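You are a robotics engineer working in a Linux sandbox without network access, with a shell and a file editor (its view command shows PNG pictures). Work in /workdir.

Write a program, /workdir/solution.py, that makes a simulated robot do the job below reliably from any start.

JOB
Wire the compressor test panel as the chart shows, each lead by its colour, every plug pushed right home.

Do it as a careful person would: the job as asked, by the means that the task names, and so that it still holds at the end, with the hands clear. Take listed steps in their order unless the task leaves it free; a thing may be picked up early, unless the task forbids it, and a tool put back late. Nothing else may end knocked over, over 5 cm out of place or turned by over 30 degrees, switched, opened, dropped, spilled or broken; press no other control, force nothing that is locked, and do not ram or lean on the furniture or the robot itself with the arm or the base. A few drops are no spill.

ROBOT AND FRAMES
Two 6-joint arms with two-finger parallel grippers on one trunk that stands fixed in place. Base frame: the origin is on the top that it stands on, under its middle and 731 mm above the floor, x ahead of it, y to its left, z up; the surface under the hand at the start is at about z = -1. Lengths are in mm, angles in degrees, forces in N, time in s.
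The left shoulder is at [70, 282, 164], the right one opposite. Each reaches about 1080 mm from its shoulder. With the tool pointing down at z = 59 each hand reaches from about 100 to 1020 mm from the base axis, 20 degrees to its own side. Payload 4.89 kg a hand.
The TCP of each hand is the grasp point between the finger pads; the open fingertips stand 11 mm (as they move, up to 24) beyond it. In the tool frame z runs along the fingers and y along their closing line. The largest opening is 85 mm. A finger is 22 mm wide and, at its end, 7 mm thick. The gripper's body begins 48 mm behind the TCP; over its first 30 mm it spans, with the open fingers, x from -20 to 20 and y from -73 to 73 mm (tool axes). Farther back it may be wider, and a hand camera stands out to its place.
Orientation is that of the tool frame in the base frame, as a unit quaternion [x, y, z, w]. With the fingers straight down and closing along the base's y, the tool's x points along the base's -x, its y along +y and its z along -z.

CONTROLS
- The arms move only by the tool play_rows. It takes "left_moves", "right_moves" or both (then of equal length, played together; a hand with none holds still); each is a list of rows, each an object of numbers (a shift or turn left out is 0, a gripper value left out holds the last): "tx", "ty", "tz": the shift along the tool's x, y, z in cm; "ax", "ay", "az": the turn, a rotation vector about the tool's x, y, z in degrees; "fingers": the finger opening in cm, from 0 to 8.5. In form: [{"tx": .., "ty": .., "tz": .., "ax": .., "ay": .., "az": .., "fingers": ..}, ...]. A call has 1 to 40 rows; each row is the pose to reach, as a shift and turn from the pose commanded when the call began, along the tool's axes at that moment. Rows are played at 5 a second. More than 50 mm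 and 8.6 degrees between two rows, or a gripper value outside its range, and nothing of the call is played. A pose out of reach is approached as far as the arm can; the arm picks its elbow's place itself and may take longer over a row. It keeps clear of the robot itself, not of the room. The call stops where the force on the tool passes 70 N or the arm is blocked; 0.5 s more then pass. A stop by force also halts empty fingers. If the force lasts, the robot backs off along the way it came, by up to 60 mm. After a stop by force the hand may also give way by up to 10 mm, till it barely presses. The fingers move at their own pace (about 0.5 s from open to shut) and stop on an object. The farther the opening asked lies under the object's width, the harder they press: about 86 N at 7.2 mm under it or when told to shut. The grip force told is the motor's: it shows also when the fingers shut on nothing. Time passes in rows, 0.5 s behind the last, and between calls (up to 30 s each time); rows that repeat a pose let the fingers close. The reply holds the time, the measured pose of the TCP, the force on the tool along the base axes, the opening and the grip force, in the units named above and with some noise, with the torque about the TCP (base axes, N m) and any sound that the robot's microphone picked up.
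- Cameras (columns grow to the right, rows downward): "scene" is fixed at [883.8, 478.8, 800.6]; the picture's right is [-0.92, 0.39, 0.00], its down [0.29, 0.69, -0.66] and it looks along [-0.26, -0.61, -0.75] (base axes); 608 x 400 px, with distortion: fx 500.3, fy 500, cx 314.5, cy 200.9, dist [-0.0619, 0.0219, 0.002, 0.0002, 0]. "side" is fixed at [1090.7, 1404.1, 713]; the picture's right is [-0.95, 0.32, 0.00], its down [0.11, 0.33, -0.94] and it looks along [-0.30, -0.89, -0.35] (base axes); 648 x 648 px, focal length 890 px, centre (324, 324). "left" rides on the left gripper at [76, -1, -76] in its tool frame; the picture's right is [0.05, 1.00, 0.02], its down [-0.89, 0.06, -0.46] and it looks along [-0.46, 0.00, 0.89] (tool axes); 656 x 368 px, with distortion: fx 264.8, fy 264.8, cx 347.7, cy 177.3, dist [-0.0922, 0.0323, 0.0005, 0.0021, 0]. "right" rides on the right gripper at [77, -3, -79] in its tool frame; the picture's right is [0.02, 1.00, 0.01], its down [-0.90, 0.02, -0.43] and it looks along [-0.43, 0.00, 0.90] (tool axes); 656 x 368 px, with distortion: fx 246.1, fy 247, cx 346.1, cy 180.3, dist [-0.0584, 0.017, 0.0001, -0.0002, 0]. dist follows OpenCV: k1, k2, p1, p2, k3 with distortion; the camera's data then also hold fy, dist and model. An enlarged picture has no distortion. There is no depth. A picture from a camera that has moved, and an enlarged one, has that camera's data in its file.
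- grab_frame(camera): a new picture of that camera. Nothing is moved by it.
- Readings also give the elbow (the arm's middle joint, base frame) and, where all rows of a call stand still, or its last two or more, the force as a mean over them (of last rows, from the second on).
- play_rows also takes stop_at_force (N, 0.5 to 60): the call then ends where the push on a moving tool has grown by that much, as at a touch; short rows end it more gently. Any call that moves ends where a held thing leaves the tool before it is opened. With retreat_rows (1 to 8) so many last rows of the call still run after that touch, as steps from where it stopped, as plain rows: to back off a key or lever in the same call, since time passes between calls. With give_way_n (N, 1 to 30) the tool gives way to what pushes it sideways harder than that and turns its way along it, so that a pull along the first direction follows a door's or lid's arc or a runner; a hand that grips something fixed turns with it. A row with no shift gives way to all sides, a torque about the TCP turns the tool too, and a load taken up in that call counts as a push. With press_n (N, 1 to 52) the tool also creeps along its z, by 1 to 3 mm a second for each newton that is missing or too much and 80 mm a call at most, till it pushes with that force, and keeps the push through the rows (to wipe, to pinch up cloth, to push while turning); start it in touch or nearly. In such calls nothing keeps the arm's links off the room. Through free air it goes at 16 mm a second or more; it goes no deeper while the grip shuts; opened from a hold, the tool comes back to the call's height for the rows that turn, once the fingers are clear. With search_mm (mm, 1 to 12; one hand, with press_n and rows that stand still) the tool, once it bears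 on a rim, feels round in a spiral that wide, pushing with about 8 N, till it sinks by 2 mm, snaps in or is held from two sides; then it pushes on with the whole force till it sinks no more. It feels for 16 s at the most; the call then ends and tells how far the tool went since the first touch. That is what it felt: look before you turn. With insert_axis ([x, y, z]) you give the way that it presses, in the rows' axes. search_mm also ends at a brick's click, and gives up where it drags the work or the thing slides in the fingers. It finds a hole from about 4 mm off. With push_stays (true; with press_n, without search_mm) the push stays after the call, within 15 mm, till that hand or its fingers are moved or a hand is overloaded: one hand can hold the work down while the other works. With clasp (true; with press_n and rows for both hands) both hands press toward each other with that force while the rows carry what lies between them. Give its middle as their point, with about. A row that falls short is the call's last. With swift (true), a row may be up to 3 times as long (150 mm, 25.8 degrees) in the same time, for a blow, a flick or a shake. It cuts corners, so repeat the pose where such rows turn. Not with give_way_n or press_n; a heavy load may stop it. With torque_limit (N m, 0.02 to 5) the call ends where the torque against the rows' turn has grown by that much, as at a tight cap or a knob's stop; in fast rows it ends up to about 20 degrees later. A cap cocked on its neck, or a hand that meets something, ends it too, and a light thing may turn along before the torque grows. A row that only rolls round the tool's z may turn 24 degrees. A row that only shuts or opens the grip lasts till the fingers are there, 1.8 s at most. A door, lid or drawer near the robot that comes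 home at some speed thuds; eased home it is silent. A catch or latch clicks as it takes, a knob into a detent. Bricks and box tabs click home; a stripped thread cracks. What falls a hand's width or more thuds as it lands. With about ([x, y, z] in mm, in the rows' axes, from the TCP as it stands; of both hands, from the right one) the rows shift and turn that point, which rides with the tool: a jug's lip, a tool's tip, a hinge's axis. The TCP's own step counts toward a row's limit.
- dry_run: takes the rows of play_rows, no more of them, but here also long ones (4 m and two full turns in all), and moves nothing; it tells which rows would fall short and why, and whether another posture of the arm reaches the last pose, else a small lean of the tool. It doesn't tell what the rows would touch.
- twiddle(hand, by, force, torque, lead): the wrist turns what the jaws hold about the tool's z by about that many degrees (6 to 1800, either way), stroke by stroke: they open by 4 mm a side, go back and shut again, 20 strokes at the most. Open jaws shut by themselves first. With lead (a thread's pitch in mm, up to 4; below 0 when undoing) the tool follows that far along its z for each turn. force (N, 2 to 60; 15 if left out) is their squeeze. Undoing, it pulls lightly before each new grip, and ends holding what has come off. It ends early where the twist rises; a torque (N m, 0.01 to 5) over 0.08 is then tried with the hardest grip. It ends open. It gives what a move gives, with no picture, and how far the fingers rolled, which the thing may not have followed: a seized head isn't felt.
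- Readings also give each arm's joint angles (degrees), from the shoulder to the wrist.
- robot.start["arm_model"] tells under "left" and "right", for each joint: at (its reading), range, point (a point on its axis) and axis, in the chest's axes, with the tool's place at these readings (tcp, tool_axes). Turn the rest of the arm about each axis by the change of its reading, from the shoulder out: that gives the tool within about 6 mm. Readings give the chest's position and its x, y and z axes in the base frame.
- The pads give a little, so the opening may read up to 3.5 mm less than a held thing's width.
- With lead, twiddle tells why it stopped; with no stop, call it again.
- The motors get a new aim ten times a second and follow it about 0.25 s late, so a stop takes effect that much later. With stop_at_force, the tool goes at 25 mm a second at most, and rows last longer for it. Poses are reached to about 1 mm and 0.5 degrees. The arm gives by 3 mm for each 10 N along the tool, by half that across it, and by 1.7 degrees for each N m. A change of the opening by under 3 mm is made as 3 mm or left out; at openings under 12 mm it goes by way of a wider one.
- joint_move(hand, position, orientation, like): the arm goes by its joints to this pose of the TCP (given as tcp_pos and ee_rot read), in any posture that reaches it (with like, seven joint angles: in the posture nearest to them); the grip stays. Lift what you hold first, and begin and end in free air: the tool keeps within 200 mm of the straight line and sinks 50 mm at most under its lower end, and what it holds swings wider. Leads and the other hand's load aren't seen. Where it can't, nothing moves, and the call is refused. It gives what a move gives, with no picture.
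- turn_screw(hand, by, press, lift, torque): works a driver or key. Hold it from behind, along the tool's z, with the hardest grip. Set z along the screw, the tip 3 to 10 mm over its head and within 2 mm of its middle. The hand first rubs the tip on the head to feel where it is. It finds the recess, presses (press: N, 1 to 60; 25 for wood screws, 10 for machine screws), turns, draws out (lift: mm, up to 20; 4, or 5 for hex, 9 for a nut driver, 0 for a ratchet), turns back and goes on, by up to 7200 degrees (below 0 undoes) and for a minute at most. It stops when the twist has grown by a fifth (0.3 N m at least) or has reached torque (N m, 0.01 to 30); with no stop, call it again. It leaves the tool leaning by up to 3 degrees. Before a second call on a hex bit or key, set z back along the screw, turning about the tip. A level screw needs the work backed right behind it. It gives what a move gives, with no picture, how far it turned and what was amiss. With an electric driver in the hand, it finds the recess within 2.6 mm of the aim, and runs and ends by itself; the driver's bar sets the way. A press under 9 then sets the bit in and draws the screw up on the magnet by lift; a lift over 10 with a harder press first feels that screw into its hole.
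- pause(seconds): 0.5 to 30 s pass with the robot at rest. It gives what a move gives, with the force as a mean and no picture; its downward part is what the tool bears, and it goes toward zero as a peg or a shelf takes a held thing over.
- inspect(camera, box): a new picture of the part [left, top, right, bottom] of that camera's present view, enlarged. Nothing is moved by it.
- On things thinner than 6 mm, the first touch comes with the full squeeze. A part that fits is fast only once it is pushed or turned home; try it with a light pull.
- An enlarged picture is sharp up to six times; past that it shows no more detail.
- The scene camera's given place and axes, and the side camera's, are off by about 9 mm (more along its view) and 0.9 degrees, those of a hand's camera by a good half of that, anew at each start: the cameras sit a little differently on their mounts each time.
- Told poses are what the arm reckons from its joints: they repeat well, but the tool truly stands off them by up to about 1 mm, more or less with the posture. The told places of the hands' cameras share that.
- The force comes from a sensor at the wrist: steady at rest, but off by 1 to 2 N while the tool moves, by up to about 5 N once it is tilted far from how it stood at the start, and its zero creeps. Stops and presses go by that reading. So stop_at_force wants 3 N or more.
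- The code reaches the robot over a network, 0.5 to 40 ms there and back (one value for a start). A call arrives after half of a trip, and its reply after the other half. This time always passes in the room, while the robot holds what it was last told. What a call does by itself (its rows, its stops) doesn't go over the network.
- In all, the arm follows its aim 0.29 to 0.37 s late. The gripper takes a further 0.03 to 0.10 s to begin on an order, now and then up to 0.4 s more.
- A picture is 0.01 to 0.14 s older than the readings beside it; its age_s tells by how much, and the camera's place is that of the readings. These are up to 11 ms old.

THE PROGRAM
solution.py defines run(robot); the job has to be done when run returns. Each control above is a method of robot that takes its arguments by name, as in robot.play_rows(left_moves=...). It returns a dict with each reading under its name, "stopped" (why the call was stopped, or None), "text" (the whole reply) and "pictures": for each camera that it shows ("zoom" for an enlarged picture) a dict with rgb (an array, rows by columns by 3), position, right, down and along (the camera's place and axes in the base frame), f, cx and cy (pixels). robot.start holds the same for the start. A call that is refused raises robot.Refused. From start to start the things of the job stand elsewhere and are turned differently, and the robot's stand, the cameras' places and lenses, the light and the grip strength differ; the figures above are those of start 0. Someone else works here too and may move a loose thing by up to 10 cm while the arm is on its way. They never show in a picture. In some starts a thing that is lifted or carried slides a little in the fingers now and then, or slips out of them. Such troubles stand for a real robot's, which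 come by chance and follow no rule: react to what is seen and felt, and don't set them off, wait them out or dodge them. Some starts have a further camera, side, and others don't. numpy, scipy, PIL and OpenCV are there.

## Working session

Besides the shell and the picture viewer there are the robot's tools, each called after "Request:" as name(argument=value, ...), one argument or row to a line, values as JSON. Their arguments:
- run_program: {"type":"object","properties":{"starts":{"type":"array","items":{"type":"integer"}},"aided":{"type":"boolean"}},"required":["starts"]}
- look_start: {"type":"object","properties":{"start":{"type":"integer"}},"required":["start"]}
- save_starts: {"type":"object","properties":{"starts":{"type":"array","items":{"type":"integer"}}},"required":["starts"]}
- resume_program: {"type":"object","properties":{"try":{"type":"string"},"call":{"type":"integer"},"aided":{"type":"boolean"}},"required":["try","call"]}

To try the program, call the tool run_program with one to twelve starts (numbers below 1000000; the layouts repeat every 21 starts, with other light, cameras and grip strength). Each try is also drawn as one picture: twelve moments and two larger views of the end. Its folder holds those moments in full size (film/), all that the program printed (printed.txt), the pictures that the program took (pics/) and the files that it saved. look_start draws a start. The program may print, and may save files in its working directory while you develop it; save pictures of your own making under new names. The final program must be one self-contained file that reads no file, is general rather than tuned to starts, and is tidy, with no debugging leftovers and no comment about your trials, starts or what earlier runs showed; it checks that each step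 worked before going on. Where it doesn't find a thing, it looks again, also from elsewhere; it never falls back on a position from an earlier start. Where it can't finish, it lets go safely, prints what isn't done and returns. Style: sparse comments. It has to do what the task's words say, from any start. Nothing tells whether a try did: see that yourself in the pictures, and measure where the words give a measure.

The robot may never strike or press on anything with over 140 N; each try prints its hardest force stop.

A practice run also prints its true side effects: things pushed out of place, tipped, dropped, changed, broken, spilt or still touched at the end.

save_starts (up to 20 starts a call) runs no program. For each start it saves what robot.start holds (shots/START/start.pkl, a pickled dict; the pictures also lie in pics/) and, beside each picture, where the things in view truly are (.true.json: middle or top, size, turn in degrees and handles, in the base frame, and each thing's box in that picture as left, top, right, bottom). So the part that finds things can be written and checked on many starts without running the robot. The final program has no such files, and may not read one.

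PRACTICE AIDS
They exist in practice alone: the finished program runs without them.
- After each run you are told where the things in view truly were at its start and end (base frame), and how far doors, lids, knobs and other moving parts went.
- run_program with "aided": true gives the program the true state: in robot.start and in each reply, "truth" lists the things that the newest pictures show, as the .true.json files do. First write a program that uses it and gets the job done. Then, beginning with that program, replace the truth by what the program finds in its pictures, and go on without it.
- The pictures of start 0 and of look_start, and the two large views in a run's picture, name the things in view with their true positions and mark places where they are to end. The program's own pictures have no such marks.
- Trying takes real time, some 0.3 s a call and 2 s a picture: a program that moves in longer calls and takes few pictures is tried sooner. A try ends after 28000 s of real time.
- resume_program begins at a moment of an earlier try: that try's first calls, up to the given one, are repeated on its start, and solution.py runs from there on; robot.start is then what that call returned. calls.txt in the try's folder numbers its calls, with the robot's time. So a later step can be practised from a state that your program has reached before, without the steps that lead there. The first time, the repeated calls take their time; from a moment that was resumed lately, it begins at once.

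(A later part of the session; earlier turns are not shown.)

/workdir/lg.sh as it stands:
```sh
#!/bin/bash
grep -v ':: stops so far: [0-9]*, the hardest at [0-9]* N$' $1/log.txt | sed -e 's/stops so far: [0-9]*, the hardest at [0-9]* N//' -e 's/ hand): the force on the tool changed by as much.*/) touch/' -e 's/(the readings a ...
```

```bash
cd /workdir && cat src/80_job.py | tail -n +331; cat src/75_plan.py
```

```text
            return False
        landing = stepped(down[0], down[1:] + [outward(rig.panel, back, -2), back], 7)
        stopped = rig.travel({other: [down[0], *landing]}, carrying=hand)
        log('  back', (rig.measured(other) - back)[:3] @ rig.panel.axes, rig.force(other) @ rig.panel.axes, back[3:].astype(int))  #D
        if stopped or norm((rig.measured(other) - back)[:3]) > 5 or rig.force(other)[2] > 9:
            self.bad_backs.append(back)
            rig.move(other, down[0], over, stride=15)
            return False
        return True

    def wire(self, hand, held, socket):
        """Carry the plug to its socket and push it in; False if it is still in the fingers."""
        rig, other, rises = self.rig, OTHER[hand], itertools.cycle((0, -1.5, 1.5))
        for attempt in range(4):
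            _, roll, back = self.push_plan(hand, socket, held)
            if back is None:
                break
            ready = ready_pose(rig.panel, socket, held, roll)
            backed = self.back_panel(hand, ([] if attempt else self.lift_toward(hand, ready)) + [ready], back)
            self.check_hold(hand)
            if not backed:
                continue
            seen, panel = self.look_at_held(hand, held), self.panel_near(hand, socket)
            held = seen if seen.score > 0.45 else held
            pose = socket_pose(rig.panel, socket, held, 0, roll)
            has_room = min(finger_room(rig.panel, socket, held, roll) - 0.3, rig.room(hand, pose)[0],
                           rig.apart(hand, pose, back)[0]) > 0
            if not (firmly(held, self.scale) and has_room): log('  cannot', finger_room(rig.panel, socket, held, roll), held.centre, rig.room(hand, pose)[0], rig.apart(hand, pose, back)[0])  #D
            if panel and held is seen and has_room and firmly(held, self.scale):
                if self.insert(hand, panel, socket, held, roll, next(rises)):
                    self.gaps[socket] = 0
                    self.release(hand, back)
                    return True
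            rig.travel({hand: [ready], other: way_behind(rig.panel, back)[::-1]}, rest=0)
            if not firmly(held, self.scale):
                break
        self.planner.push[hand][socket] += 100
        return False

    def look_at_held(self, hand, held):
        here = self.rig.measured(hand)
        centre = here[:3] + tool_axes(here) @ held.centre
        picture = self.rig.shoot(hand, centre + 34 * np.array([OUT, -OUT]) @ tool_axes(here).T)
        seen = held_plug(View(picture, centre, self.scale), here, held)
        dump('held', views=[picture], held=held, hand=hand)  #D
        log('  held', seen.score, seen.centre - held.centre, slope(seen.way) - slope(held.way), here[3:].astype(int))  #D
        return seen

    def panel_near(self, hand, socket):
        """The panel as the hand's camera sees it from close by, or None."""
        rig = self.rig
        picture = rig.shoot(hand, panel_corners(rig.panel, SOCKET_Y[socket] - 60, SOCKET_Y[socket] + 60))
        panel, agreeing = fit_frame([picture], PANEL_LABELS, rig.panel, [8, 8, 0.05, 1.5, 0.0003], (9,))
        if agreeing < 3 or norm(panel.vector() - rig.panel.vector()) > 1.2: log('  local', agreeing, panel.vector() - rig.panel.vector())  #D
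        return panel if agreeing >= 2 else None

    def insert(self, hand, panel, socket, held, roll, rise):
        """True if the plug has snapped home, or at least sticks in the socket."""
        rig, other = self.rig, OTHER[hand]
        back, idle = rig.aim[other], rig.force(hand)
        far, near, home = (raised(socket_pose(panel, socket, held, gap, roll), rise)
                           for gap in (17, PIN * self.scale + 4, 0))
        rig.move(hand, far, near, stride=20)
        self.check_hold(hand)
        if norm(rig.force(hand) - idle) < 5:
            rig.settle(hand)
        self.push(hand, socket, held, home, 2.5, idle)
        if socket in self.home:
            return True
        rig.slide({hand: [outward(panel, rig.measured(hand), 4)], other: [back]}, 4)
        log('  pull', (rig.force(hand) - idle) @ panel.axes)  #D
        if (rig.force(hand) - idle) @ panel.axes @ OUT < -6:
            return True
        rig.move(hand, near, far, stride=6)
        return False

    def push(self, hand, socket, held, home, first, idle):
        """Squeeze plug and panel between the hands till the plug snaps home.

        A plug that is askew or pressed sideways jams, so the hand rocks it and gives way to the sides.
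        """
        rig, other, heard = self.rig, OTHER[hand], len(self.rig.sounds)
        axes, back, rest = rig.panel.axes, rig.aim[other], rig.measured(other)
        pin = held.at((BODY / 2 + PIN) * self.scale)
        offset, brace, rocking = OUT * first, 1, [0]

        def shift(which, start, point):
            return (shifted(rig.measured(which), point) - shifted(start, point))[:3] @ axes @ OUT

        for _ in range(14):
            pose = home + np.r_[axes @ offset, 0, 0, 0]
            stopped = rig.slide({hand: [rocked(pose, pin, angle) for angle in rocking],
                                 other: [outward(rig.panel, back, brace)] * len(rocking)}, 2.5)
            gap = shift(hand, home, held.centre) - shift(other, rest, UP * (FINGERTIP - 5))
            force, backing = (rig.force(hand) - idle) @ axes, -rig.force(other) @ axes @ OUT
            load = max(norm(rig.force(either)) for either in HANDS)
            log('  push', _, offset, gap, (shifted(rig.measured(hand), held.centre) - shifted(home, held.centre))[:3] @ axes, force, rig.force(other) @ axes, rig.state[hand + '_gripper_force'])  #D
            if any("snap" in sound for sound in rig.sounds[heard:]):
                self.home.add(socket)
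                return
            if stopped or load > HARDEST_PUSH or gap < -6 or force[0] > np.interp(gap, (3.5, 4, 8), (70, 36, 18)):
                return
            step = np.clip(0.12 * (HARDEST_PUSH + 4 - load), 0.8, 4)
            offset = offset - step * (OUT + 0.2 * UP) + np.clip(GIVE * force, -2, 2) * [0, 1, 1]
            brace += 0.8 * step + np.clip(0.2 * (force[0] - backing - 3), -1.5, 1.5)
            rocking = ROCKING if force[0] > 22 else [0]

    def release(self, hand, back):
        """Ease the squeeze, open the fingers and lift both hands."""
        rig, other = self.rig, OTHER[hand]
        over, *down = way_behind(rig.panel, back)
        for _ in range(3):
            here, there = rig.measured(hand), rig.measured(other)
            if not rig.play({hand: [(rig.aim[hand] + here) / 2] + [here] * 4,
                             other: [(rig.aim[other] + there) / 2, there, rig.unwound(other, down[-1])]},
                            {hand: np.array([0, 0, 0, 1, 1]) * (GIRTH * self.scale + 5)}):
                break
        if holds(rig, hand):
            rig.move(hand, rig.measured(hand), fingers=GIRTH * self.scale + 9, rest=3)
        if holds(rig, hand):
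            raise Failed("the fingers did not let go of a plug")
        away = shifted(here, [-3, 0, -35])
        ends = np.array([shifted(here, [-x, 0, -z]) for z in (80, 55) for x in (8, 30, 55)] + [away])
        room = np.minimum(rig.room(hand, ends), rig.apart(hand, ends, over))
        rig.travel({hand: [away, ends[np.argmax(np.minimum(room, 8))]], other: [down[0], over]}, rest=0)

    def push_again(self, socket):
        """Push home a plug that is only partly in; every other time by its shoulder, where it cannot slide."""
        rig, gap, by_shoulder = self.rig, self.gaps[socket], self.repushes[socket] % 2
        log('AGAIN', TERMINALS[socket], gap)  #D
        self.repushes[socket] += 1
        grips = [in_hand(self.scale, pitch) for pitch in (0, 16)]
        if by_shoulder:
            grips = [Plug(None, grips[0].at(BODY * self.scale - 6), grips[0].way)]
        plans = [(*self.push_plan(hand, socket, held), hand, held) for hand in HANDS for held in grips]
        _, roll, back, hand, held = min(plans, key=lambda plan: plan[0])
        if back is None:
            raise Failed(f"terminal {TERMINALS[socket]} is out of reach")
        pose = socket_pose(rig.panel, socket, held, gap, roll)
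        way = [shifted(pose, -80 * UP), shifted(pose, -30 * UP)]
        if not self.back_panel(hand, way, back, {hand: GIRTH * self.scale + 6}):
            raise Failed("the panel could not be backed")
        rig.settle(hand)
        idle = rig.force(hand)
        if not rig.move(hand, pose, stride=5, stop_at_force=8):
            rig.move(hand, pose, fingers=0, rest=1)
            log('  shut', rig.opening(hand) / self.scale, rig.force(hand))  #D
            if rig.opening(hand) > 0.5 * CORD * self.scale:
                self.push(hand, socket, held, socket_pose(rig.panel, socket, held, 0, roll), gap - 4, idle)
                if self.repushes[socket] > 1 and gap < 0.5 and norm(rig.force(hand)) > 0.8 * HARDEST_PUSH:
                    self.home.add(socket)
        self.release(hand, back)


def holds(rig, hand):
    return rig.opening(hand) > 0.7 and rig.state[hand + "_gripper_force"] > 10


def let_go(rig):
    """Set down what a hand holds, and lift the hands off the work."""
    for hand in HANDS:
        if holds(rig, hand):
            here = rig.measured(hand)
            if here[2] > rig.panel.origin[2] + 5:
                lowest = lowered(rig, here[:3])[2] + FINGERTIP - DEPTH
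                rig.move(hand, raised(here, lowest - here[2]), stride=5, stop_at_force=6)
                here = rig.measured(hand)
            # A plug that its cable pulls aside wedges between fingers that are only just open.
            widths = rig.opening(hand) + np.array([34, 24, 14, 6])
            free = [panel_distance(here[:3] + finger_outline(width) @ tool_axes(here).T, rig.panel).min() > 2
                    for width in widths]
            rig.play({hand: [raised(here, height) for height in (0, 0, 1, 3, 5, 8, 12, 18, 26)]},
                     {hand: np.minimum(padded(widths[::-1], 9), widths[np.argmax(free) if any(free) else -1])})
    rig.play({hand: stepped(pose, [raised(pose, max(rig.panel.origin[2] + 70 - pose[2], 25))])
              for hand, pose in rig.aim.items()})


def withdraw(rig):
    """Leave both hands high over the work, as far from the chart as they can be."""
    chosen = {}
    for hand in ("right", "left"):
        poses = np.array([(x, SIDE[hand] * y, rig.panel.origin[2] + z, 0, 0, 0) for x, y, z in
                          itertools.product(range(250, 551, 50), range(0, 401, 50), (220, 280, 340))])
        costs = 0.05 * norm(poses - rig.aim[hand]) - np.minimum(rig.room(hand, poses), 90)
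        index, _ = rig.choose(hand, poses, costs, chosen.values(), -10, 40)
        chosen[hand] = rig.aim[hand] if index is None else poses[index]
    rig.travel({hand: [pose] for hand, pose in chosen.items()}, dict.fromkeys(HANDS, 60), rest=2)
    log('withdrawn', [rig.room(hand, rig.aim[hand]) for hand in HANDS])  #D


def run(robot):
    rig, job = Rig(robot), None
    try:
        job = Job(rig, get_bearings(rig))
        job.work()
    except (Failed, robot.Refused) as problem:
        print("Stopped:", problem)
    try:
        if job:
            let_go(rig)
            withdraw(rig)
    except (Failed, robot.Refused) as problem:
        print("The hands could not be drawn back:", problem)
    undone = [name for socket, name in enumerate(TERMINALS) if not job or socket not in job.home]
    print("Not wired: " + ", ".join(undone) if undone else "All plugs are home.")


# ------------------------------------------------------- order of the work
# A lead is lifted clear by one plug, and its other plug is landed in a free lane: a strip
# in front of the panel, named by its y. Leads that a wired loop would cover are parked first.

Move = namedtuple("Move", "cost colour hand socket landing place")
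LANES = np.arange(-380.0, 461.0, 10.0)
NEVER = 5000.0


def nearness(ys, span, margin):
    """1 within the span, falling to 0 at the margin outside it."""
    return np.clip(1 - np.maximum(min(span) - ys, ys - max(span)) / margin, 0, 1)


class Planner:
    def __init__(self, rig, wiring):
        panel, held = rig.panel, in_hand(rig.panel.scale, 0)
        self.panel, self.ys = panel, SOCKET_Y * panel.scale
        self.sockets = {colour: [k for k, wire in enumerate(wiring) if wire == colour] for colour in COLOURS}
        spots = np.array([lying_at(rig, 95, y) for y in LANES])
        bases = np.min([norm((spots - arm.base)[:, :2]) for arm in rig.arms.values()], 0)
        self.ground = 140 * nearness(rig.off_board(spots), (-5, 20), 25) + 12 * np.maximum(195 - bases, 0)
        self.push, self.lay, self.take, self.land = {}, {}, {}, {}
        for hand in HANDS:
            grasps = np.array([[grasp_pose(laid(rig, x, y + dy, yaw), held) for y in LANES]
                               for x, dy, yaw in ((80, 0, 0), *itertools.product((70, 115), (-25, 25), (-40, 40)))])
            rooms = np.array([np.minimum(rig.room(hand, poses), elbow_room(rig, hand, poses)) for poses in grasps])
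            poses, costs = carrying_poses(rig, hand, np.concatenate([TOUCHDOWN + y * ACROSS for y in LANES]))
            costs += crowding(elbow_room(rig, hand, poses), 6)
            self.land[hand] = np.minimum(costs.reshape(len(LANES), -1).max(1), NEVER)
            self.lay[hand] = np.minimum(crowding(rooms[0], 6), NEVER)
            self.take[hand] = 500 * np.mean(rooms < 3, 0)
            self.push[hand] = np.minimum([plan_push(rig, hand, k, held)[0] for k in range(len(wiring))], NEVER)

    def span(self, colour):
        return self.ys[self.sockets[colour]]

    def blocked(self, colour, loops, leads):
        return (self.ground + sum(800 * nearness(LANES, self.span(other), 85) ** 2 for other in loops)
                + sum(300 * nearness(LANES, ys, 60) ** 2 for other, ys in leads.items() if other != colour))

    def beside(self, first, second):
        """How ill each lane suits a plug that is bound for second while its mate is in first."""
        away = (LANES - self.ys[first]) * np.sign(second - first)
        return (400 * nearness(away, (-20, 20), 55) + 60 * (away < 0) + 0.2 * np.abs(away)
                + 0.1 * np.maximum(np.abs(away) - 230, 0) ** 2
                + np.min([self.take[hand] + self.lay[hand] / 10 + self.push[hand][second] for hand in HANDS], 0))

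    def wirings(self, colour, blocked):
        moves = []
        for first, second in itertools.permutations(self.sockets[colour]):
            suits = blocked + self.beside(first, second)
            for hand in HANDS:
                costs = suits + self.land[hand] + self.push[hand][first]
                moves.append(Move(costs.min(), colour, hand, first, *[LANES[costs.argmin()]] * 2))
        return moves

    def parkings(self, colour, blocked):
        later = np.min([self.lay[hand] + self.take[hand] / 4 + self.push[hand][self.sockets[colour]].min()
                        for hand in HANDS], 0)
        moves = []
        for hand, step in itertools.product(HANDS, (-50, 50)):
            costs = (300 + self.lay[hand] + later - later.min() + blocked - 0.1 * np.abs(LANES)
                     + np.interp(LANES + step, LANES, self.land[hand] + blocked, NEVER, NEVER))
            moves.append(Move(costs.min(), colour, hand, None, LANES[costs.argmin()] + step, LANES[costs.argmin()]))
        return moves

    def finishings(self, colour, socket, loops, leads):
        """Ways to go on with a lead that has one plug in."""
        first, = set(self.sockets[colour]) - {socket}
        suits, moves = self.blocked(colour, loops, leads) + self.beside(first, socket), []
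        for hand in HANDS:
            costs = suits + self.lay[hand]
            moves += [Move(self.push[hand][socket], colour, hand, socket, None, LANES[costs.argmin()]),
                      Move(300 + costs.min(), colour, hand, None, None, LANES[costs.argmin()])]
        return moves

    def rehearse(self, order, loops, leads):
        """The choice of moves at each step when the leads are wired in this order, with the step's cost."""
        def cheapest(moves):
            takes = {hand: np.interp(leads[moves[0].colour], LANES, self.take[hand]).min() for hand in HANDS}
            return min((move._replace(cost=move.cost + takes[move.hand]) for move in moves), key=lambda m: m.cost)

        leads = dict(leads)
        for index, colour in enumerate(order):
            for later in range(len(order) - 1, index, -1):
                other = order[later]
                if nearness(leads[other], self.span(colour), 30).any():
                    moves = self.parkings(other, self.blocked(other, (*loops, *order[:later]), leads))
                    move = cheapest(moves)
                    leads[other] = np.array([move.place, move.landing])
                    yield move.cost, moves
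            blocked = self.blocked(colour, (*loops, *order[:index]), leads)
            moves = self.wirings(colour, blocked)
            least = min(move.cost for move in moves)
            moves += [move._replace(cost=move.cost + least) for move in self.parkings(colour, blocked)]
            yield cheapest(moves).cost, moves
            del leads[colour]

    def openings(self, loops, leads, misses):
        """The ways to begin the best order of work."""
        best = (np.inf, [])
        for order in itertools.permutations(leads):
            total, first = 0, None
            for cost, moves in self.rehearse(order, loops, leads):
                total += cost if first else cost + 150 * misses[moves[0].colour] ** 2
                first = first or moves
                if total >= best[0]:
                    break
            else:
                best = (total, first)
                self.last = (total, order)  #D
        return best[1]
```

```bash
cd /workdir && cat src/40_rig.py src/05_debug.txt
```

```text
# ----------------------------------------------------------------- motion

def stepped(start, waypoints, stride=45.0, spin=7.5):
    """Poses, or pairs of them, from start through the waypoints, no more than a row apart."""
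    poses = []
    for a, b in zip([start, *waypoints], waypoints):
        size = max(norm((b - a)[..., :3]).max() / stride, norm((b - a)[..., 3:]).max() / spin)
        for count in itertools.count(max(1, int(np.ceil(size)))):
            leg = np.linspace(a, b, count + 1)
            axes = tool_axes(leg)
            if np.sum(axes[1:] * axes[:-1], (-1, -2)).min() > 1 + 2 * np.cos(np.radians(8.3)):
                break
        poses.append(leg[1:])
    return np.concatenate(poses)


def padded(poses, total):
    return np.asarray(poses)[np.minimum(np.arange(total), len(poses) - 1)]


def steadied(start, rows):
    """The rows averaged over one swing of a hanging lead, so that it doesn't begin to swing."""
    weights = (0.7, 1, 1, 1, 1, 0.7)
    rows = padded([start] * 5 + list(rows), len(rows) + 10)
    return np.array([np.average(rows[k:k + 6], 0, weights) for k in range(len(rows) - 5)])


def crowding(gap, least):
    return np.where(gap > least, np.maximum(40 - gap, 0) ** 2 / 10, np.inf)


class Rig:
    """The robot, its cameras and the things that its arms must keep off."""

    def __init__(self, robot):
        self.robot, self.state = robot, robot.start
        self.arms = {hand: Arm(hand, robot.start) for hand in HANDS}
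        self.fix = {camera: np.zeros(6) for camera in robot.start["pictures"]}
        self.first = {camera: Picture(data, camera, self.fix[camera])
                      for camera, data in robot.start["pictures"].items()}
        self.fixed_cameras = [camera for camera in self.first if camera not in HANDS]
        self.aim = {hand: self.measured(hand) for hand in HANDS}
        self.mount = {}
        for hand in HANDS:
            axes, picture = tool_axes(self.aim[hand]), self.first[hand]
            self.mount[hand] = ((picture.told_eye - self.aim[hand][:3]) @ axes, axes.T @ picture.told_axes)
        self.panel = self.chart = self.board = None
        self.sounds = []
        _RIG[0] = self  #D

    def unwound(self, hand, poses):
        """The poses with their yaw counted the way the wrist can turn."""
        result = np.array(poses, float).reshape(-1, 6)
        roll = self.arms[hand].posture(result)[3]
        result[:, 3] = roll + wrap(result[:, 3] - roll)
        return result.reshape(np.shape(poses))

    def measured(self, hand):
        axes = Rotation.from_quat(self.state[hand + "_ee_rot"]).as_matrix()
        return self.unwound(hand, pose_of(self.state[hand + "_tcp_pos"], axes))

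    def force(self, hand):
        return np.array(self.state[hand + "_ft_force"], float)

    def opening(self, hand):
        return self.state[hand + "_gripper_width"]

    def off_board(self, points):
        """How far outside the board's rim the points are, seen from above."""
        return (np.abs(self.board.local(points)[..., :2]) - BOARD_HALF).max(-1)

    def ground(self, points, margin=0):
        """Height of the board, or of the table beside it, under the points."""
        return self.board.origin[2] - BOARD_THICKNESS * (self.off_board(points) > margin)

    def margins(self, hand, poses):
        """Clearance of the arm from the things round it, and a mark far below 0 where it is out of reach."""
        balls, radii, reachable, roll = self.arms[hand].posture(np.atleast_2d(poses))
        gap = np.minimum(chart_distance(balls, self.chart), mast_distance(balls)) - radii
        height = balls[..., 2] - self.panel.drawn(UP * PANEL_FOOT)[2]
        near = 4 * (np.min([panel_distance(balls, self.panel), bin_distance(balls, self.panel), height], 0) - radii)
        near[:, -len(FINGER_BALLS):] = np.inf
        return np.minimum(gap, near).min(1), np.where(reachable & (np.abs(roll) < 170), 500.0, -500.0)

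    def room(self, hand, poses):
        return np.minimum(*self.margins(hand, poses))

    def apart(self, hand, poses, other_poses):
        """Clearance between the arms, pose by pose."""
        a, ra = self.arms[hand].posture(np.atleast_2d(poses))[:2]
        b, rb = self.arms[OTHER[hand]].posture(np.atleast_2d(other_poses))[:2]
        squared = (np.sum(a * a, 2)[:, :, None] + np.sum(b * b, 2)[:, None]
                   - 2 * a @ b.transpose(0, 2, 1))
        return (np.sqrt(np.maximum(squared, 0)) - ra[:, None] - rb).min((1, 2))

    def choose(self, hand, poses, costs, others=(), least=6.0, least_apart=12.0, bound=np.inf, rise=0):
        """Index and cost of the cheapest pose with room, also to rise; the index is None if none is under bound."""
        poses, best = np.array(poses), (None, bound)
        for batch in np.array_split(np.argsort(costs), len(poses) // 150 + 1):
            if costs[batch[0]] >= best[1]:
                break
            room = np.min([self.room(hand, raised(poses[batch], height)) for height in {0, rise}], 0)
            totals = costs[batch] + crowding(room, least)
            for other in others:
                batch, totals = batch[totals < best[1]], totals[totals < best[1]]
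                if len(batch):
                    totals += crowding(self.apart(hand, poses[batch], other), least_apart)
            if np.any(totals < best[1]):
                best = (batch[totals.argmin()], totals.min())
        return best

    def play(self, rows, fingers=None, **options):
        """Play one pose a row for each hand; returns why it stopped, or None."""
        count = max(len(poses) for poses in rows.values())
        rows = {hand: padded(poses, count) for hand, poses in rows.items()}
        swing = max(norm(poses[:, 3:] - self.aim[hand][3:]).max() for hand, poses in rows.items())
        chunk = 40 if swing < 150 else 20
        for first in range(0, count, chunk):
            moves = {}
            for hand, poses in rows.items():
                part, axes = poses[first:first + chunk], tool_axes(self.aim[hand])
                values = np.c_[(part[:, :3] - self.aim[hand][:3]) @ axes / 10,
                               rotvec(axes.T @ tool_axes(part))]
                if hand in (fingers or {}):
                    values = np.c_[values, np.broadcast_to(fingers[hand], count)[first:first + chunk] / 10]
                moves[hand + "_moves"] = [dict(zip(("tx", "ty", "tz", "ax", "ay", "az", "fingers"), row))
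                                          for row in values.round(4).tolist()]
            self.state = self.robot.play_rows(**moves, **options)
            self.sounds += [line for line in self.state["text"].splitlines() if line.startswith("heard")]
            stopped = self.state["stopped"]
            odd = [l for l in self.state["text"].splitlines() if not l.startswith(('time', 'left_', 'right_', 'chest', 'left joints', 'right joints', 'truth', 'stops so far'))]  #D
            if odd: log('  ::', *[l[:260] for l in odd])  #D
            for hand, poses in rows.items():
                self.track(hand, poses[first:first + chunk][-1], stopped or "press_n" in options)
            if stopped:
                return stopped
        return None

    def track(self, hand, asked, cut_short):
        measured = self.measured(hand)
        off = measured - asked
        strayed = norm(self.force(hand)) < 3.5 and (norm(off[:3]) > 1.5 or norm(off[3:]) > 0.9)
        self.aim[hand] = measured if cut_short or strayed else asked

    def settle(self, hand):
        """Count further moves from where the hand has come to rest in free air."""
        self.aim[hand] = self.measured(hand)

    def move(self, hand, *waypoints, fingers=None, stride=45.0, rest=0, **options):
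        """Move one hand straight through the waypoints."""
        poses = stepped(self.aim[hand], self.unwound(hand, waypoints), stride)
        return self.play({hand: padded(poses, len(poses) + rest)},
                         None if fingers is None else {hand: fingers}, **options)

    def slide(self, ways, stride):
        """Move both hands straight through their waypoints, in step."""
        start = np.array([self.aim[hand] for hand in HANDS])
        goals = np.stack([self.unwound(hand, ways[hand]) for hand in HANDS], 1)
        return self.play(dict(zip(HANDS, stepped(start, goals, stride).swapaxes(0, 1))))

    def clearances(self, pairs):
        left, right = pairs[:, 0], pairs[:, 1]
        return np.min([*self.margins("left", left), *self.margins("right", right), self.apart("left", left, right)], 1)

    def find_way(self, start, goal, freedom):
        """Pairs of poses that lead both arms from start to goal, searched from both ends."""
        needed = np.minimum([15, 0, 15, 0, 20], self.clearances(np.array([start, goal])) - 3)

        def free(a, b):
            return np.all(self.clearances(stepped(a, [b], 30)) >= needed)

        if free(start, goal):
            return [goal]
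        trees, random = ([[start]], [[goal]]), np.random.default_rng(0)
        aside = np.array([(380, SIDE[hand] * 560, self.panel.origin[2] + 325, 0, 0, 0) for hand in HANDS])
        for attempt in range(2000):
            own, others = trees[attempt % 2], trees[1 - attempt % 2]
            path = own[int(len(own) * random.random() ** 3)]
            step = random.normal(size=(2, 6)) * [60, 60, 50, 25, 12, 12] * freedom * min(0.5 + attempt / 100, 1.3)
            pull = (aside - path[-1]) * freedom ** 2 if attempt > 60 and attempt % 3 == 0 else others[0][0] - path[-1]
            via = path[-1] + step + pull * random.random((2, 6)) ** 2
            via[:, 2] = np.maximum(via[:, 2], np.minimum(start[:, 2], goal[:, 2]) + 20 * freedom[:, 0])
            via = np.where(random.random((2, 1)) < 0.25, path[-1], via)
            if free(path[-1], via):
                own.append(path + [via])
                nearest = min(others, key=lambda other: norm(other[-1] - via).sum())
                for other in (others[0], nearest):
                    if free(via, other[-1]):
                        if attempt > 100: log('  attempts', attempt)  #D
                        return (own[-1] + other[::-1])[::-1 if attempt % 2 else 1][1:]
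        raise Failed("no free way for the arms")

    def travel(self, ways, fingers=None, rest=1, carrying=None, steady=False, **options):
        """Move the hands through free air, from waypoint to waypoint together."""
        count = max(len(way) for way in ways.values())
        goals = np.stack([padded(self.unwound(hand, ways.get(hand, [self.aim[hand]])), count)
                          for hand in HANDS], 1)
        freedom = np.array([[0.3 if hand == carrying else 1.0] for hand in HANDS])
        way = [np.array([self.aim[hand] for hand in HANDS])]
        for goal in goals:
            way += self.find_way(way[-1], goal, freedom)
        rows = stepped(way[0], way[1:])
        if steady:
            rows = steadied(way[0], rows)
        if len(way) > count + 1 or self.clearances(rows).min() < 3: log('  way', len(way) - 1 - count, len(rows), self.clearances(rows))  #D
        return self.play(dict(zip(HANDS, padded(rows, len(rows) + rest).swapaxes(0, 1))), fingers, **options)

    def camera_poses(self, hand, eyes, targets, yaws):
        """Tool poses that put the hand's camera at eyes, with targets seen above the fingers."""
        offset, mount = self.mount[hand]
        level = turn(np.outer(yaws, UP)) @ DOWN
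        sight, wanted = level @ mount @ unit(np.array([0, -0.15, 1.0])), unit(targets - eyes)
        angles = np.degrees(np.arccos(np.clip(np.sum(sight * wanted, 1), -1, 1)))
        axes = turn(unit(np.cross(sight, wanted)) * angles[:, None]) @ level
        return pose_of(eyes - axes @ offset, axes)

    def shoot(self, camera, points=None):
        """A new picture, enlarged to the points if they are given and in view."""
        box = None if points is None else self.box_round(camera, np.array(points))
        reply = self.robot.inspect(camera=camera, box=box) if box else self.robot.grab_frame(camera=camera)
        picture = Picture(reply["pictures"]["zoom" if box else camera], camera, self.fix[camera])
        picture.truth = reply.get('truth')  #D
        if camera in HANDS:
            self.mask_fingers(picture)
        return picture

    def box_round(self, camera, points):
        lens = self.first[camera]
        eye, axes = lens.told_eye, lens.told_axes
        if camera in HANDS:
            pose = self.measured(camera)
            offset, mount = self.mount[camera]
            axes = tool_axes(pose) @ mount
            eye = pose[:3] + tool_axes(pose) @ offset + axes @ self.fix[camera][:3]
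        pixels = np.clip(lens.lens((points - eye) @ axes), 0, lens.size)
        low, high = pixels.min(0), pixels.max(0)
        if np.any(high - low < 4):
            return None
        half = lens.size * np.clip(np.max((high - low) / lens.size), 1 / 6, 1) / 2
        middle = np.clip((low + high) / 2, half, lens.size - half)
        return [int(v) for v in (*(middle - half), *(middle + half))]

    def mask_fingers(self, picture):
        pose, inner = self.measured(picture.camera), self.opening(picture.camera) / 2 - 4
        tip = FINGERTIP + 4 - 13 * (self.opening(picture.camera) / 85) ** 3
        for side in (-1, 1):
            for outline in ([(inner, tip), (inner + 24, tip), (inner + 24, -20), (inner, -20)],
                            [(inner - 5, -8), (inner + 30, -8), (85, -50), (0, -50)]):
                corners = np.array([(x, side * y, z) for x in (-17, 17) for y, z in outline])
                pixels = picture.project(pose[:3] + corners @ tool_axes(pose).T)
                cv2.fillConvexPoly(picture.usable, cv2.convexHull(pixels.astype(np.int32)), 0)
import pickle, time
_T0 = time.time(); _RIG = [None]; _N = [0]
np.set_printoptions(suppress=True, precision=2, linewidth=200)
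def log(*a):
    with open('log.txt', 'a') as f:
        print(_RIG[0] and _RIG[0].state['time'], round(time.time() - _T0), *[round(float(x), 2) if isinstance(x, (float, np.floating)) else x for x in a], file=f)
def _pk(p):
    if isinstance(p, Picture):
        return dict({k: v for k, v in vars(p).items() if k in ('camera', 'fix', 'told_eye', 'told_axes', 'focal', 'centre', 'dist', 'size', 'truth', 'tool')}, PIC=1, rgb=cv2.imencode('.png', p.rgb.astype(np.uint8), [cv2.IMWRITE_PNG_COMPRESSION, 1])[1], usable=cv2.imencode('.png', p.usable)[1])
    if isinstance(p, (list, tuple)): return [_pk(x) for x in p]
    if isinstance(p, Plug): return dict(vars(p))
    return p
def dump(name, **k):
    _N[0] += 1; r = _RIG[0]
    k = {a: _pk(b) for a, b in k.items()}
    k.setdefault('panel', r.panel.vector()); k.setdefault('chart', r.chart.vector()); k['aim'] = dict(r.aim); k['time'] = r.state['time']; k['measured'] = {h: r.measured(h) for h in HANDS}
    pickle.dump(k, open('d%03d_%s.pkl' % (_N[0], name), 'wb'))
```

Request:
run_program(
  starts=[49,81,69,54,58,59],
  aided=true,
)

```text
start 49: the program ran to its end; ended at 638 s after 348 calls; force stops 0; side effects: none; picture: runs/035_start49/film.png
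truly, at the start (base frame, mm): black test lead middle [585.0, 82.0, 7.0]; black bullet plug middle [531.0, 25.0, 10.0], turned 66.0 degrees; black bullet plug middle [471.0, 91.0, 10.0], turned 84.0 degrees; red test lead middle [658.0, -213.0, 8.0]; red bullet plug middle [576.0, -220.0, 10.0], turned 96.0 degrees; red bullet plug middle [562.0, -249.0, 10.0], turned 100.0 degrees; yellow test lead middle [576.0, 111.0, 7.0]; yellow bullet plug middle [499.0, 64.0, 10.0], turned 94.0 degrees; yellow bullet plug middle [475.0, 165.0, 10.0], turned 54.0 degrees; blue test lead middle [608.0, -134.0, 7.0]; blue bullet plug middle [511.0, -196.0, 10.0], turned 120.0 degrees; blue bullet plug middle [547.0, -138.0, 10.0], turned 166.0 degrees; white test lead middle [602.0, -69.0, 8.0]; white bullet plug middle [504.0, -105.0, 10.0], turned 117.0 degrees; white bullet plug middle [512.0, -46.0, 10.0], turned 96.0 degrees; blue shirt middle [438.0, -556.0, 39.0], its own corners (two of the hem, then the upper outer ends) [[409.0, -466.0, -1.0], [459.0, -562.0, -3.0], [295.0, -507.0, 8.0], [481.0, -475.0, -3.0]], the middle of its top edge [432.0, -671.0, 0.0], 12% lying open
truly, at the end (base frame, mm): black test lead middle [559.0, -145.0, 22.0]; black bullet plug middle [484.0, -226.0, 42.0], turned 103.0 degrees; black bullet plug middle [459.0, -115.0, 42.0], turned 102.0 degrees; red test lead middle [552.0, -115.0, 22.0]; red bullet plug middle [477.0, -194.0, 42.0], turned 104.0 degrees; red bullet plug middle [452.0, -84.0, 42.0], turned 102.0 degrees; yellow test lead middle [531.0, -62.0, 31.0]; yellow bullet plug middle [434.0, -5.0, 42.0], turned -77.0 degrees; yellow bullet plug middle [470.0, -164.0, 42.0], turned 104.0 degrees; blue test lead middle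 [520.0, -1.0, 24.0]; blue bullet plug middle [427.0, 26.0, 42.0], turned 101.0 degrees; blue bullet plug middle [445.0, -53.0, 42.0], turned 104.0 degrees; white test lead middle [502.0, 98.0, 30.0]; white bullet plug middle [409.0, 107.0, 41.0], turned -70.0 degrees; white bullet plug middle [420.0, 57.0, 42.0], turned 103.0 degrees; compressor test panel middle [399.0, -71.0, 38.0], turned 103.0 degrees
All plugs are home.

start 81: the program ran to its end; ended at 732 s after 392 calls; force stops 0; side effects: none; picture: runs/035_start81/film.png
truly, at the start (base frame, mm): black test lead middle [368.0, 171.0, 7.0]; black bullet plug middle [281.0, 105.0, 10.0], turned 127.0 degrees; black bullet plug middle [275.0, 178.0, 10.0], turned 100.0 degrees; red test lead middle [529.0, -50.0, 8.0]; red bullet plug middle [451.0, -66.0, 10.0], turned 95.0 degrees; red bullet plug middle [466.0, -136.0, 10.0], turned 134.0 degrees; yellow test lead middle [247.0, 272.0, 8.0]; yellow bullet plug middle [223.0, 170.0, 11.0], turned -170.0 degrees; yellow bullet plug middle [232.0, 197.0, 10.0], turned -168.0 degrees; blue test lead middle [496.0, -48.0, 10.0]; blue bullet plug middle [398.0, -86.0, 10.0], turned 90.0 degrees; blue bullet plug middle [408.0, -45.0, 10.0], turned 111.0 degrees; white test lead middle [428.0, 97.0, 7.0]; white bullet plug middle [333.0, 44.0, 10.0], turned 128.0 degrees; white bullet plug middle [343.0, 99.0, 10.0], turned 114.0 degrees; wiring job board middle [329.0, 46.0, -2.0], turned 132.0 degrees
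truly, at the end (base frame, mm): black test lead middle [431.0, -33.0, 31.0]; black bullet plug middle [320.0, -41.0, 44.0], turned 132.0 degrees; black bullet plug middle [399.0, -129.0, 45.0], turned -47.0 degrees; red test lead middle [410.0, -6.0, 32.0]; red bullet plug middle [299.0, -16.0, 44.0], turned 132.0 degrees; red bullet plug middle [377.0, -104.0, 44.0], turned -50.0 degrees; yellow test lead middle [361.0, 37.0, 31.0]; yellow bullet plug middle [243.0, 47.0, 44.0], turned 130.0 degrees; yellow bullet plug middle [355.0, -79.0, 44.0], turned 179.0 degrees; blue test lead middle [322.0, 91.0, 34.0]; blue bullet plug middle [221.0, 72.0, 44.0], turned 131.0 degrees; blue bullet plug middle [277.0, 9.0, 44.0], turned -62.0 degrees; white test lead middle [243.0, 178.0, 23.0]; white bullet plug middle [164.0, 135.0, 44.0], turned 131.0 degrees; white bullet plug middle [198.0, 97.0, 44.0], turned 132.0 degrees; compressor test panel middle [244.0, -30.0, 39.0], turned 132.0 degrees
Trying again: the fingers did not get hold of the yellow lead
Trying again: the fingers did not get hold of the yellow lead
All plugs are home.

start 69: the program ran to its end; ended at 617 s after 335 calls; force stops 0; side effects: none; picture: runs/035_start69/film.png
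truly, at the start (base frame, mm): black test lead middle [437.0, 174.0, 8.0]; black bullet plug middle [405.0, 74.0, 12.0], turned 168.0 degrees; black bullet plug middle [356.0, 120.0, 12.0], turned 130.0 degrees; red test lead middle [554.0, -123.0, 8.0]; red bullet plug middle [473.0, -186.0, 12.0], turned 88.0 degrees; red bullet plug middle [460.0, -135.0, 12.0], turned 128.0 degrees; yellow test lead middle [332.0, 249.0, 5.0]; yellow bullet plug middle [337.0, 160.0, 12.0], turned 159.0 degrees; yellow bullet plug middle [247.0, 163.0, 12.0], turned 137.0 degrees; blue test lead middle [490.0, -8.0, 8.0]; blue bullet plug middle [471.0, -69.0, 12.0], turned 135.0 degrees; blue bullet plug middle [401.0, -92.0, 12.0], turned 171.0 degrees; white test lead middle [464.0, 47.0, 8.0]; white bullet plug middle [393.0, -27.0, 12.0], turned 123.0 degrees; white bullet plug middle [360.0, 64.0, 12.0], turned 69.0 degrees; compressor test panel middle [303.0, -60.0, 43.0], turned 123.0 degrees
truly, at the end (base frame, mm): black test lead middle [488.0, -85.0, 32.0]; black bullet plug middle [380.0, -85.0, 48.0], turned -58.0 degrees; black bullet plug middle [448.0, -193.0, 49.0], turned 122.0 degrees; red test lead middle [454.0, -69.0, 27.0]; red bullet plug middle [361.0, -55.0, 49.0], turned 122.0 degrees; red bullet plug middle [429.0, -162.0, 49.0], turned 123.0 degrees; yellow test lead middle [436.0, -14.0, 33.0]; yellow bullet plug middle [410.0, -132.0, 49.0], turned 123.0 degrees; yellow bullet plug middle [312.0, 23.0, 49.0], turned 122.0 degrees; blue test lead middle [383.0, 76.0, 39.0]; blue bullet plug middle [293.0, 53.0, 49.0], turned -58.0 degrees; blue bullet plug middle [342.0, -25.0, 49.0], turned 123.0 degrees; white test lead middle [338.0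, 160.0, 36.0]; white bullet plug middle [245.0, 131.0, 49.0], turned -58.0 degrees; white bullet plug middle [274.0, 83.0, 49.0], turned 122.0 degrees; compressor test panel middle [300.0, -60.0, 43.0], turned 122.0 degrees
All plugs are home.

start 54: the program ran to its end; ended at 809 s after 442 calls; force stops 0; side effects: none; picture: runs/035_start54/film.png
truly, at the start (base frame, mm): black test lead middle [642.0, -139.0, 8.0]; black bullet plug middle [535.0, -139.0, 11.0], turned 93.0 degrees; black bullet plug middle [568.0, -84.0, 11.0], turned 77.0 degrees; red test lead middle [543.0, -418.0, 8.0]; red bullet plug middle [480.0, -372.0, 11.0], turned 47.0 degrees; red bullet plug middle [449.0, -380.0, 11.0], turned 37.0 degrees; yellow test lead middle [600.0, -52.0, 8.0]; yellow bullet plug middle [498.0, -7.0, 11.0], turned 62.0 degrees; yellow bullet plug middle [535.0, -6.0, 11.0], turned 72.0 degrees; blue test lead middle [582.0, -291.0, 8.0]; blue bullet plug middle [487.0, -277.0, 11.0], turned 90.0 degrees; blue bullet plug middle [494.0, -256.0, 11.0], turned 84.0 degrees; white test lead middle [617.0, -230.0, 8.0]; white bullet plug middle [500.0, -228.0, 11.0], turned 89.0 degrees; white bullet plug middle [569.0, -154.0, 11.0], turned 80.0 degrees; wiring chart middle [215.0, -94.0, 126.0], turned 78.0 degrees
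truly, at the end (base frame, mm): black test lead middle [535.0, -307.0, 23.0]; black bullet plug middle [440.0, -349.0, 44.0], turned 85.0 degrees; black bullet plug middle [451.0, -235.0, 44.0], turned 85.0 degrees; red test lead middle [523.0, -262.0, 25.0]; red bullet plug middle [454.0, -203.0, 44.0], turned 84.0 degrees; red bullet plug middle [443.0, -317.0, 44.0], turned 85.0 degrees; yellow test lead middle [541.0, -213.0, 25.0]; yellow bullet plug middle [447.0, -285.0, 44.0], turned 85.0 degrees; yellow bullet plug middle [462.0, -122.0, 44.0], turned 84.0 degrees; blue test lead middle [552.0, -150.0, 25.0]; blue bullet plug middle [458.0, -171.0, 44.0], turned 85.0 degrees; blue bullet plug middle [466.0, -90.0, 44.0], turned 85.0 degrees; white test lead middle [556.0, -48.0, 23.0]; white bullet plug middle [473.0, -8.0, 44.0], turned 84.0 degrees; white bullet plug middle [468.0, -58.0, 44.0], turned 85.0 degrees; compressor test panel middle [407.0, -174.0, 39.0], turned 84.0 degrees
All plugs are home.

start 58: the program ran to its end; ended at 690 s after 372 calls; force stops 0; side effects: none; picture: runs/035_start58/film.png
truly, at the start (base frame, mm): black test lead middle [629.0, 21.0, 7.0]; black bullet plug middle [542.0, 29.0, 9.0], turned 57.0 degrees; black bullet plug middle [535.0, 71.0, 9.0], turned 78.0 degrees; red test lead middle [625.0, -266.0, 4.0]; red bullet plug middle [529.0, -263.0, 9.0], turned 47.0 degrees; red bullet plug middle [544.0, -204.0, 8.0], turned 77.0 degrees; yellow test lead middle [587.0, 131.0, 5.0]; yellow bullet plug middle [501.0, 131.0, 9.0], turned 74.0 degrees; yellow bullet plug middle [484.0, 148.0, 9.0], turned 92.0 degrees; blue test lead middle [618.0, -142.0, 8.0]; blue bullet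 plug middle [556.0, -158.0, 9.0], turned 44.0 degrees; blue bullet plug middle [521.0, -168.0, 10.0], turned 129.0 degrees; white test lead middle [615.0, -38.0, 5.0]; white bullet plug middle [506.0, -93.0, 9.0], turned 116.0 degrees; white bullet plug middle [544.0, -23.0, 9.0], turned 93.0 degrees; compressor test panel middle [422.0, -76.0, 37.0], turned 99.0 degrees
truly, at the end (base frame, mm): black test lead middle [574.0, -161.0, 29.0]; black bullet plug middle [478.0, -125.0, 41.0], turned -82.0 degrees; black bullet plug middle [496.0, -238.0, 42.0], turned 100.0 degrees; red test lead middle [560.0, -141.0, 22.0]; red bullet plug middle [473.0, -93.0, 42.0], turned 98.0 degrees; red bullet plug middle [491.0, -206.0, 42.0], turned 101.0 degrees; yellow test lead middle [542.0, -84.0, 29.0]; yellow bullet plug middle [460.0, -12.0, 42.0], turned 98.0 degrees; yellow bullet plug middle [486.0, -174.0, 42.0], turned 100.0 degrees; blue test lead middle [543.0, -15.0, 20.0]; blue bullet plug middle [455.0, 20.0, 42.0], turned 97.0 degrees; blue bullet plug middle [468.0, -61.0, 42.0], turned 100.0 degrees; white test lead middle [532.0, 80.0, 26.0]; white bullet plug middle [442.0, 102.0, 41.0], turned 91.0 degrees; white bullet plug middle [450.0, 52.0, 42.0], turned 99.0 degrees; compressor test panel middle [420.0, -76.0, 37.0], turned 99.0 degrees
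Trying again: the fingers did not get hold of the yellow lead
Trying again: the fingers did not get hold of the yellow lead
All plugs are home.

start 59: the program ran to its end; ended at 558 s after 306 calls; force stops 0; side effects: none; picture: runs/035_start59/film.png
truly, at the start (base frame, mm): black test lead middle [607.0, 57.0, 9.0]; black bullet plug middle [544.0, 7.0, 12.0], turned 108.0 degrees; black bullet plug middle [497.0, 35.0, 12.0], turned 100.0 degrees; red test lead middle [661.0, -266.0, 9.0]; red bullet plug middle [568.0, -268.0, 12.0], turned 85.0 degrees; red bullet plug middle [568.0, -228.0, 12.0], turned 69.0 degrees; yellow test lead middle [632.0, 130.0, 9.0]; yellow bullet plug middle [550.0, 88.0, 12.0], turned 102.0 degrees; yellow bullet plug middle [542.0, 115.0, 12.0], turned 77.0 degrees; blue test lead middle [612.0, -151.0, 9.0]; blue bullet plug middle [571.0, -178.0, 12.0], turned 67.0 degrees; blue bullet plug middle [494.0, -184.0, 12.0], turned 106.0 degrees; white test lead middle [616.0, -41.0, 9.0]; white bullet plug middle [532.0, -112.0, 12.0], turned 104.0 degrees; white bullet plug middle [545.0, -65.0, 12.0], turned 149.0 degrees; compressor test panel middle [413.0, -92.0, 39.0], turned 96.0 degrees
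truly, at the end (base frame, mm): black test lead middle [561.0, -187.0, 25.0]; black bullet plug middle [477.0, -249.0, 44.0], turned 97.0 degrees; black bullet plug middle [465.0, -141.0, 44.0], turned 96.0 degrees; red test lead middle [558.0, -153.0, 24.0]; red bullet plug middle [474.0, -219.0, 44.0], turned 96.0 degrees; red bullet plug middle [462.0, -111.0, 44.0], turned 95.0 degrees; yellow test lead middle [549.0, -103.0, 26.0]; yellow bullet plug middle [471.0, -188.0, 44.0], turned 97.0 degrees; yellow bullet plug middle [454.0, -33.0, 43.0], turned 94.0 degrees; blue test lead middle [539.0, -37.0, 26.0]; blue bullet plug middle [450.0, -3.0, 44.0], turned 95.0 degrees; blue bullet plug middle [459.0, -80.0, 44.0], turned 97.0 degrees; white test lead middle [531.0, 53.0, 24.0]; white bullet plug middle [441.0, 75.0, 44.0], turned 96.0 degrees; white bullet plug middle [448.0, 28.0, 44.0], turned 96.0 degrees; compressor test panel middle [413.0, -92.0, 39.0], turned 96.0 degrees
All plugs are home.
```

```bash
cd /workdir && cp -r src tmp/src_back3 && for s in 49 81 69 54 58 59; do echo "== $s"; ./lg.sh runs/035_start$s 200 | grep -E 'FAILED|cannot|AGAIN|seat|pull|landed|panel|local|way|attempts|withdrawn|::' | grep -v 'heard: snap' | head -40; done
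```

```text
== 49
116.6 :: stopped in row 4 (left) touch
175.6 panel 36 [-0.68 -0.33 0.01 -0.27 -0. ]
279.8 way 1 22 [ 53.9 500. 57.38 500. 25.74]
301.8 panel 35 [-0.96 -0.7 0.05 -0.24 0. ]
392.4 panel 35 [-1.11 -0.27 0.03 -0.03 0. ]
443.7 panel 34 [-0.95 0.19 0.01 0.17 -0. ]
483.4 panel 40 [-1.04 -0.06 -0.02 0. -0. ]
536.5 panel 39 [-0.83 -0.02 0. -0.03 -0. ]
555.8 way 1 21 [ 54.53 500. 85.39 500. 23.33]
569.7 pull [-0.49 0.11 0.8 ]
606.8 panel 31 [-2.33 -0.12 -0.03 0.44 -0. ]
606.8 seat T1 black 0.42 -1.63
638.0 withdrawn [([89.79]), ([97.27])]
== 81
0.0 way 0 10 [100.78 500. -3.13 500. 42.33]
80.0 way 1 12 [ 89.96 500. 34.05 500. 71.58]
109.5 FAILED the fingers did not get hold of the yellow lead
148.3 :: stopped in row 4 (left) touch
183.9 way 1 19 [ 29.36 500. 75.63 500. 28.23]
189.3 way 0 9 [ 20.82 -500. 75.93 500. 39.38]
192.0 local 3 [ 1.44 0.56 -0. 0.3 -0. ]
220.6 way 1 29 [ 41.64 500. 68.68 500. 16.02]
306.5 way 1 19 [ 64.43 500. 30.76 500. 21.54]
354.6 FAILED the fingers did not get hold of the yellow lead
396.9 way 1 24 [ 91.8 500. 47.97 500. 22.55]
425.8 way 2 15 [ 94.55 500. 66.2 500. 22.7 ]
434.6 way 1 11 [ 89.98 500. 34.35 500. 28.88]
567.1 way 2 24 [ 93.03 500. 47.3 500. 23.07]
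624.2 way 3 18 [ 90. 500. 20.71 500. 20.19]
629.0 way 1 12 [ 90.11 500. 37.18 500. 26.41]
659.6 way 2 24 [ 94.19 500. 43.21 500. 22.21]
718.3 way 2 16 [ 89.52 500. 34.68 500. 18.81]
732.5 withdrawn [([90.53]), ([93.31])]
== 69
0.0 way 0 6 [ 94.23 500. -6.87 500. 38.61]
118.7 way 1 13 [ 90.17 500. 29.05 500. 76.7 ]
171.6 way 2 15 [ 87.72 500. 39.27 500. 29.75]
247.4 way 3 22 [ 87.04 500. 31.65 500. 13.28]
266.0 way 2 14 [ 85.9 500. 39.1 500. 16.55]
289.8 way 2 27 [ 52.58 500. 31.77 500. 27.83]
345.2 way 1 20 [ 89.73 500. 42.85 500. 23.69]
363.2 way 4 22 [ 90.24 500. 23.17 500. 35.38]
484.7 way 1 23 [ 62.83 500. 65.78 500. 20.51]
538.8 attempts 618
538.8 way 11 40 [ 61.44 500. 60.46 500. 14.76]
585.3 way 2 17 [ 84.49 500. 50.91 500. 20.34]
617.1 withdrawn [([90.69]), ([92.55])]
== 54
75.2 :: stopped in row 5 (left) touch
177.0 :: left hand out of reach, approached as far as the arm can: row 15 (row 15: the arm would meet the other arm; short by 7.0 mm and 0.0 degrees)
187.8 :: the right forearm leant on something, up to 19 N
188.7 :: right hand out of reach, approached as far as the arm can: row 1 (row 1: the arm would meet the other arm; short by 16.0 mm and 0.0 degrees)
188.7 attempts 353
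188.7 way 3 24 [ 47.18 500. 18.56 500. 36.76]
222.7 local 4 [-0.36 1.68 0. -0.2 0. ]
262.9 way 1 15 [ 18.11 500. 26.52 500. 10.56]
270.4 local 3 [ 0.4 1.82 0. -0.13 0. ]
278.0 way 2 14 [ 47.99 500. 33.86 500. 21.7 ]
305.4 :: left hand out of reach, approached as far as the arm can: row 17 (row 17: the arm would meet the other arm; short by 11.0 mm and 6.0 degrees)
312.3 :: stopped in row 2 (left hand): the arm was blocked (arm near the other arm); the commanded pose is now the measured one
313.2 pull [-0.5 -1.96 1. ]
316.1 :: right hand out of reach, approached as far as the arm can: row 4 (row 4: the arm would meet the other arm; short by 12.0 mm and 0.0 degrees)
318.3 :: right hand out of reach, approached as far as the arm can: row 1 (row 1: the arm would meet the other arm; short by 6.0 mm and 0.0 degrees)
322.5 :: left hand out of reach, approached as far as the arm can: row 3 (row 3: the arm would meet the other arm; short by 4.0 mm and 0.0 degrees)
323.7 :: left hand out of reach, approached as far as the arm can: row 2 (row 2: the arm would meet the other arm; short by 5.0 mm and 0.0 degrees)
325.1 :: the right forearm leant on something, up to 16 N stopped in row 5 (left hand): the arm was blocked (forearm on the other arm); the commanded pose is now the measured one
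326.0 :: the right forearm leant on something, up to 5 N
326.0 pull [-0.41 -0.85 0.5 ]
328.7 :: right hand out of reach, approached as far as the arm can: row 4 (row 4: the arm would meet the other arm; short by 4.0 mm and 0.0 degrees)
330.6 :: stopped in row 1 (left hand): the arm was blocked (arm near the other arm); the commanded pose is now the measured one
332.5 :: stopped in row 1 (left hand): the arm was blocked (arm near the other arm); the commanded pose is now the measured one
337.3 :: stopped in row 4 (left) touch
361.1 way 1 16 [ 69.11 500. 49.97 500. 11.97]
366.3 :: left hand out of reach, approached as far as the arm can: row 16 (row 16: the arm would meet the other arm; short by 6.0 mm and 1.0 degrees)
371.7 :: stopped in row 4 (left hand): the arm was blocked (arm near the other arm); the commanded pose is now the measured one
372.6 pull [ 0.52 -1.15 -0.3 ]
375.3 :: right hand out of reach, approached as far as the arm can: row 4 (row 4: the arm would meet the other arm; short by 10.0 mm and 0.0 degrees)
377.1 :: stopped in row 1 (left hand): the arm was blocked (arm near the other arm); the commanded pose is now the measured one
378.9 :: stopped in row 1 (left hand): the arm was blocked (arm near the other arm); the commanded pose is now the measured one
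380.6 :: stopped in row 1 (left hand): the arm was blocked (arm near the other arm); the commanded pose is now the measured one
385.6 :: stopped in row 5 (left) touch
410.6 way 1 14 [ 21.94 500. 46.29 500. 28.56]
436.6 way 2 11 [ 16.85 500. 46.29 500. 28.4 ]
441.6 :: stopped in row 4 (left) touch
465.9 way 1 20 [ 68.01 500. 50.1 500. 13.49]
472.3 :: left hand out of reach, approached as far as the arm can: row 20 (row 20: the arm would meet the other arm; short by 4.0 mm and 1.0 degrees)
477.6 :: stopped in row 3 (left hand): the arm was blocked (arm near the other arm); the commanded pose is now the measured one
478.5 pull [-0.48 -0.25 0.1 ]
== 58
179.2 local 4 [ 0.59 1.86 -0. -0.15 -0. ]
219.6 local 4 [ 0.41 1.49 0. -0.25 0. ]
268.6 local 3 [ 0.5 1.97 0. -0.12 0. ]
297.9 way 1 23 [ 39.45 500. 55.09 500. 31.27]
350.1 FAILED the fingers did not get hold of the yellow lead
394.7 local 5 [-0.13 1.67 0. -0.04 0. ]
472.7 FAILED the fingers did not get hold of the yellow lead
551.9 way 1 23 [ 30.7 500. 56.4 500. 36.42]
560.9 cannot 0.0 [ 8.77 0. 21.11] 59.2 11.82
562.5 way 1 14 [ 41.33 500. 57.18 500. 10.08]
619.7 cannot 0.0 [ 9.23 0. 20.53] 35.31 5.57
621.3 way 0 5 [ 44.99 500. 70.72 500. -5.49]
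690.1 withdrawn [([90.16]), ([89.88])]
== 59
161.4 local 4 [ 0.96 0.84 -0. -0.11 -0. ]
243.6 local 4 [ 1.15 -0.75 -0. -0.17 -0. ]
307.0 landed [ 0.21 -0.55 1.55 0.1 0.2 -0.05] [ 0.2 -1.4 3.2] 17.9
364.8 local 5 [ 1.07 1.34 -0. 0.11 -0. ]
441.5 way 1 24 [ 61.02 500. 87.14 500. 25.94]
451.0 local 4 [ 1.01 0.84 -0. -0.02 -0. ]
510.9 seat FAN white 0.7 0.64
548.8 seat FAN white 0.73 1.07
557.8 withdrawn [([92.45]), ([95.85])]
```

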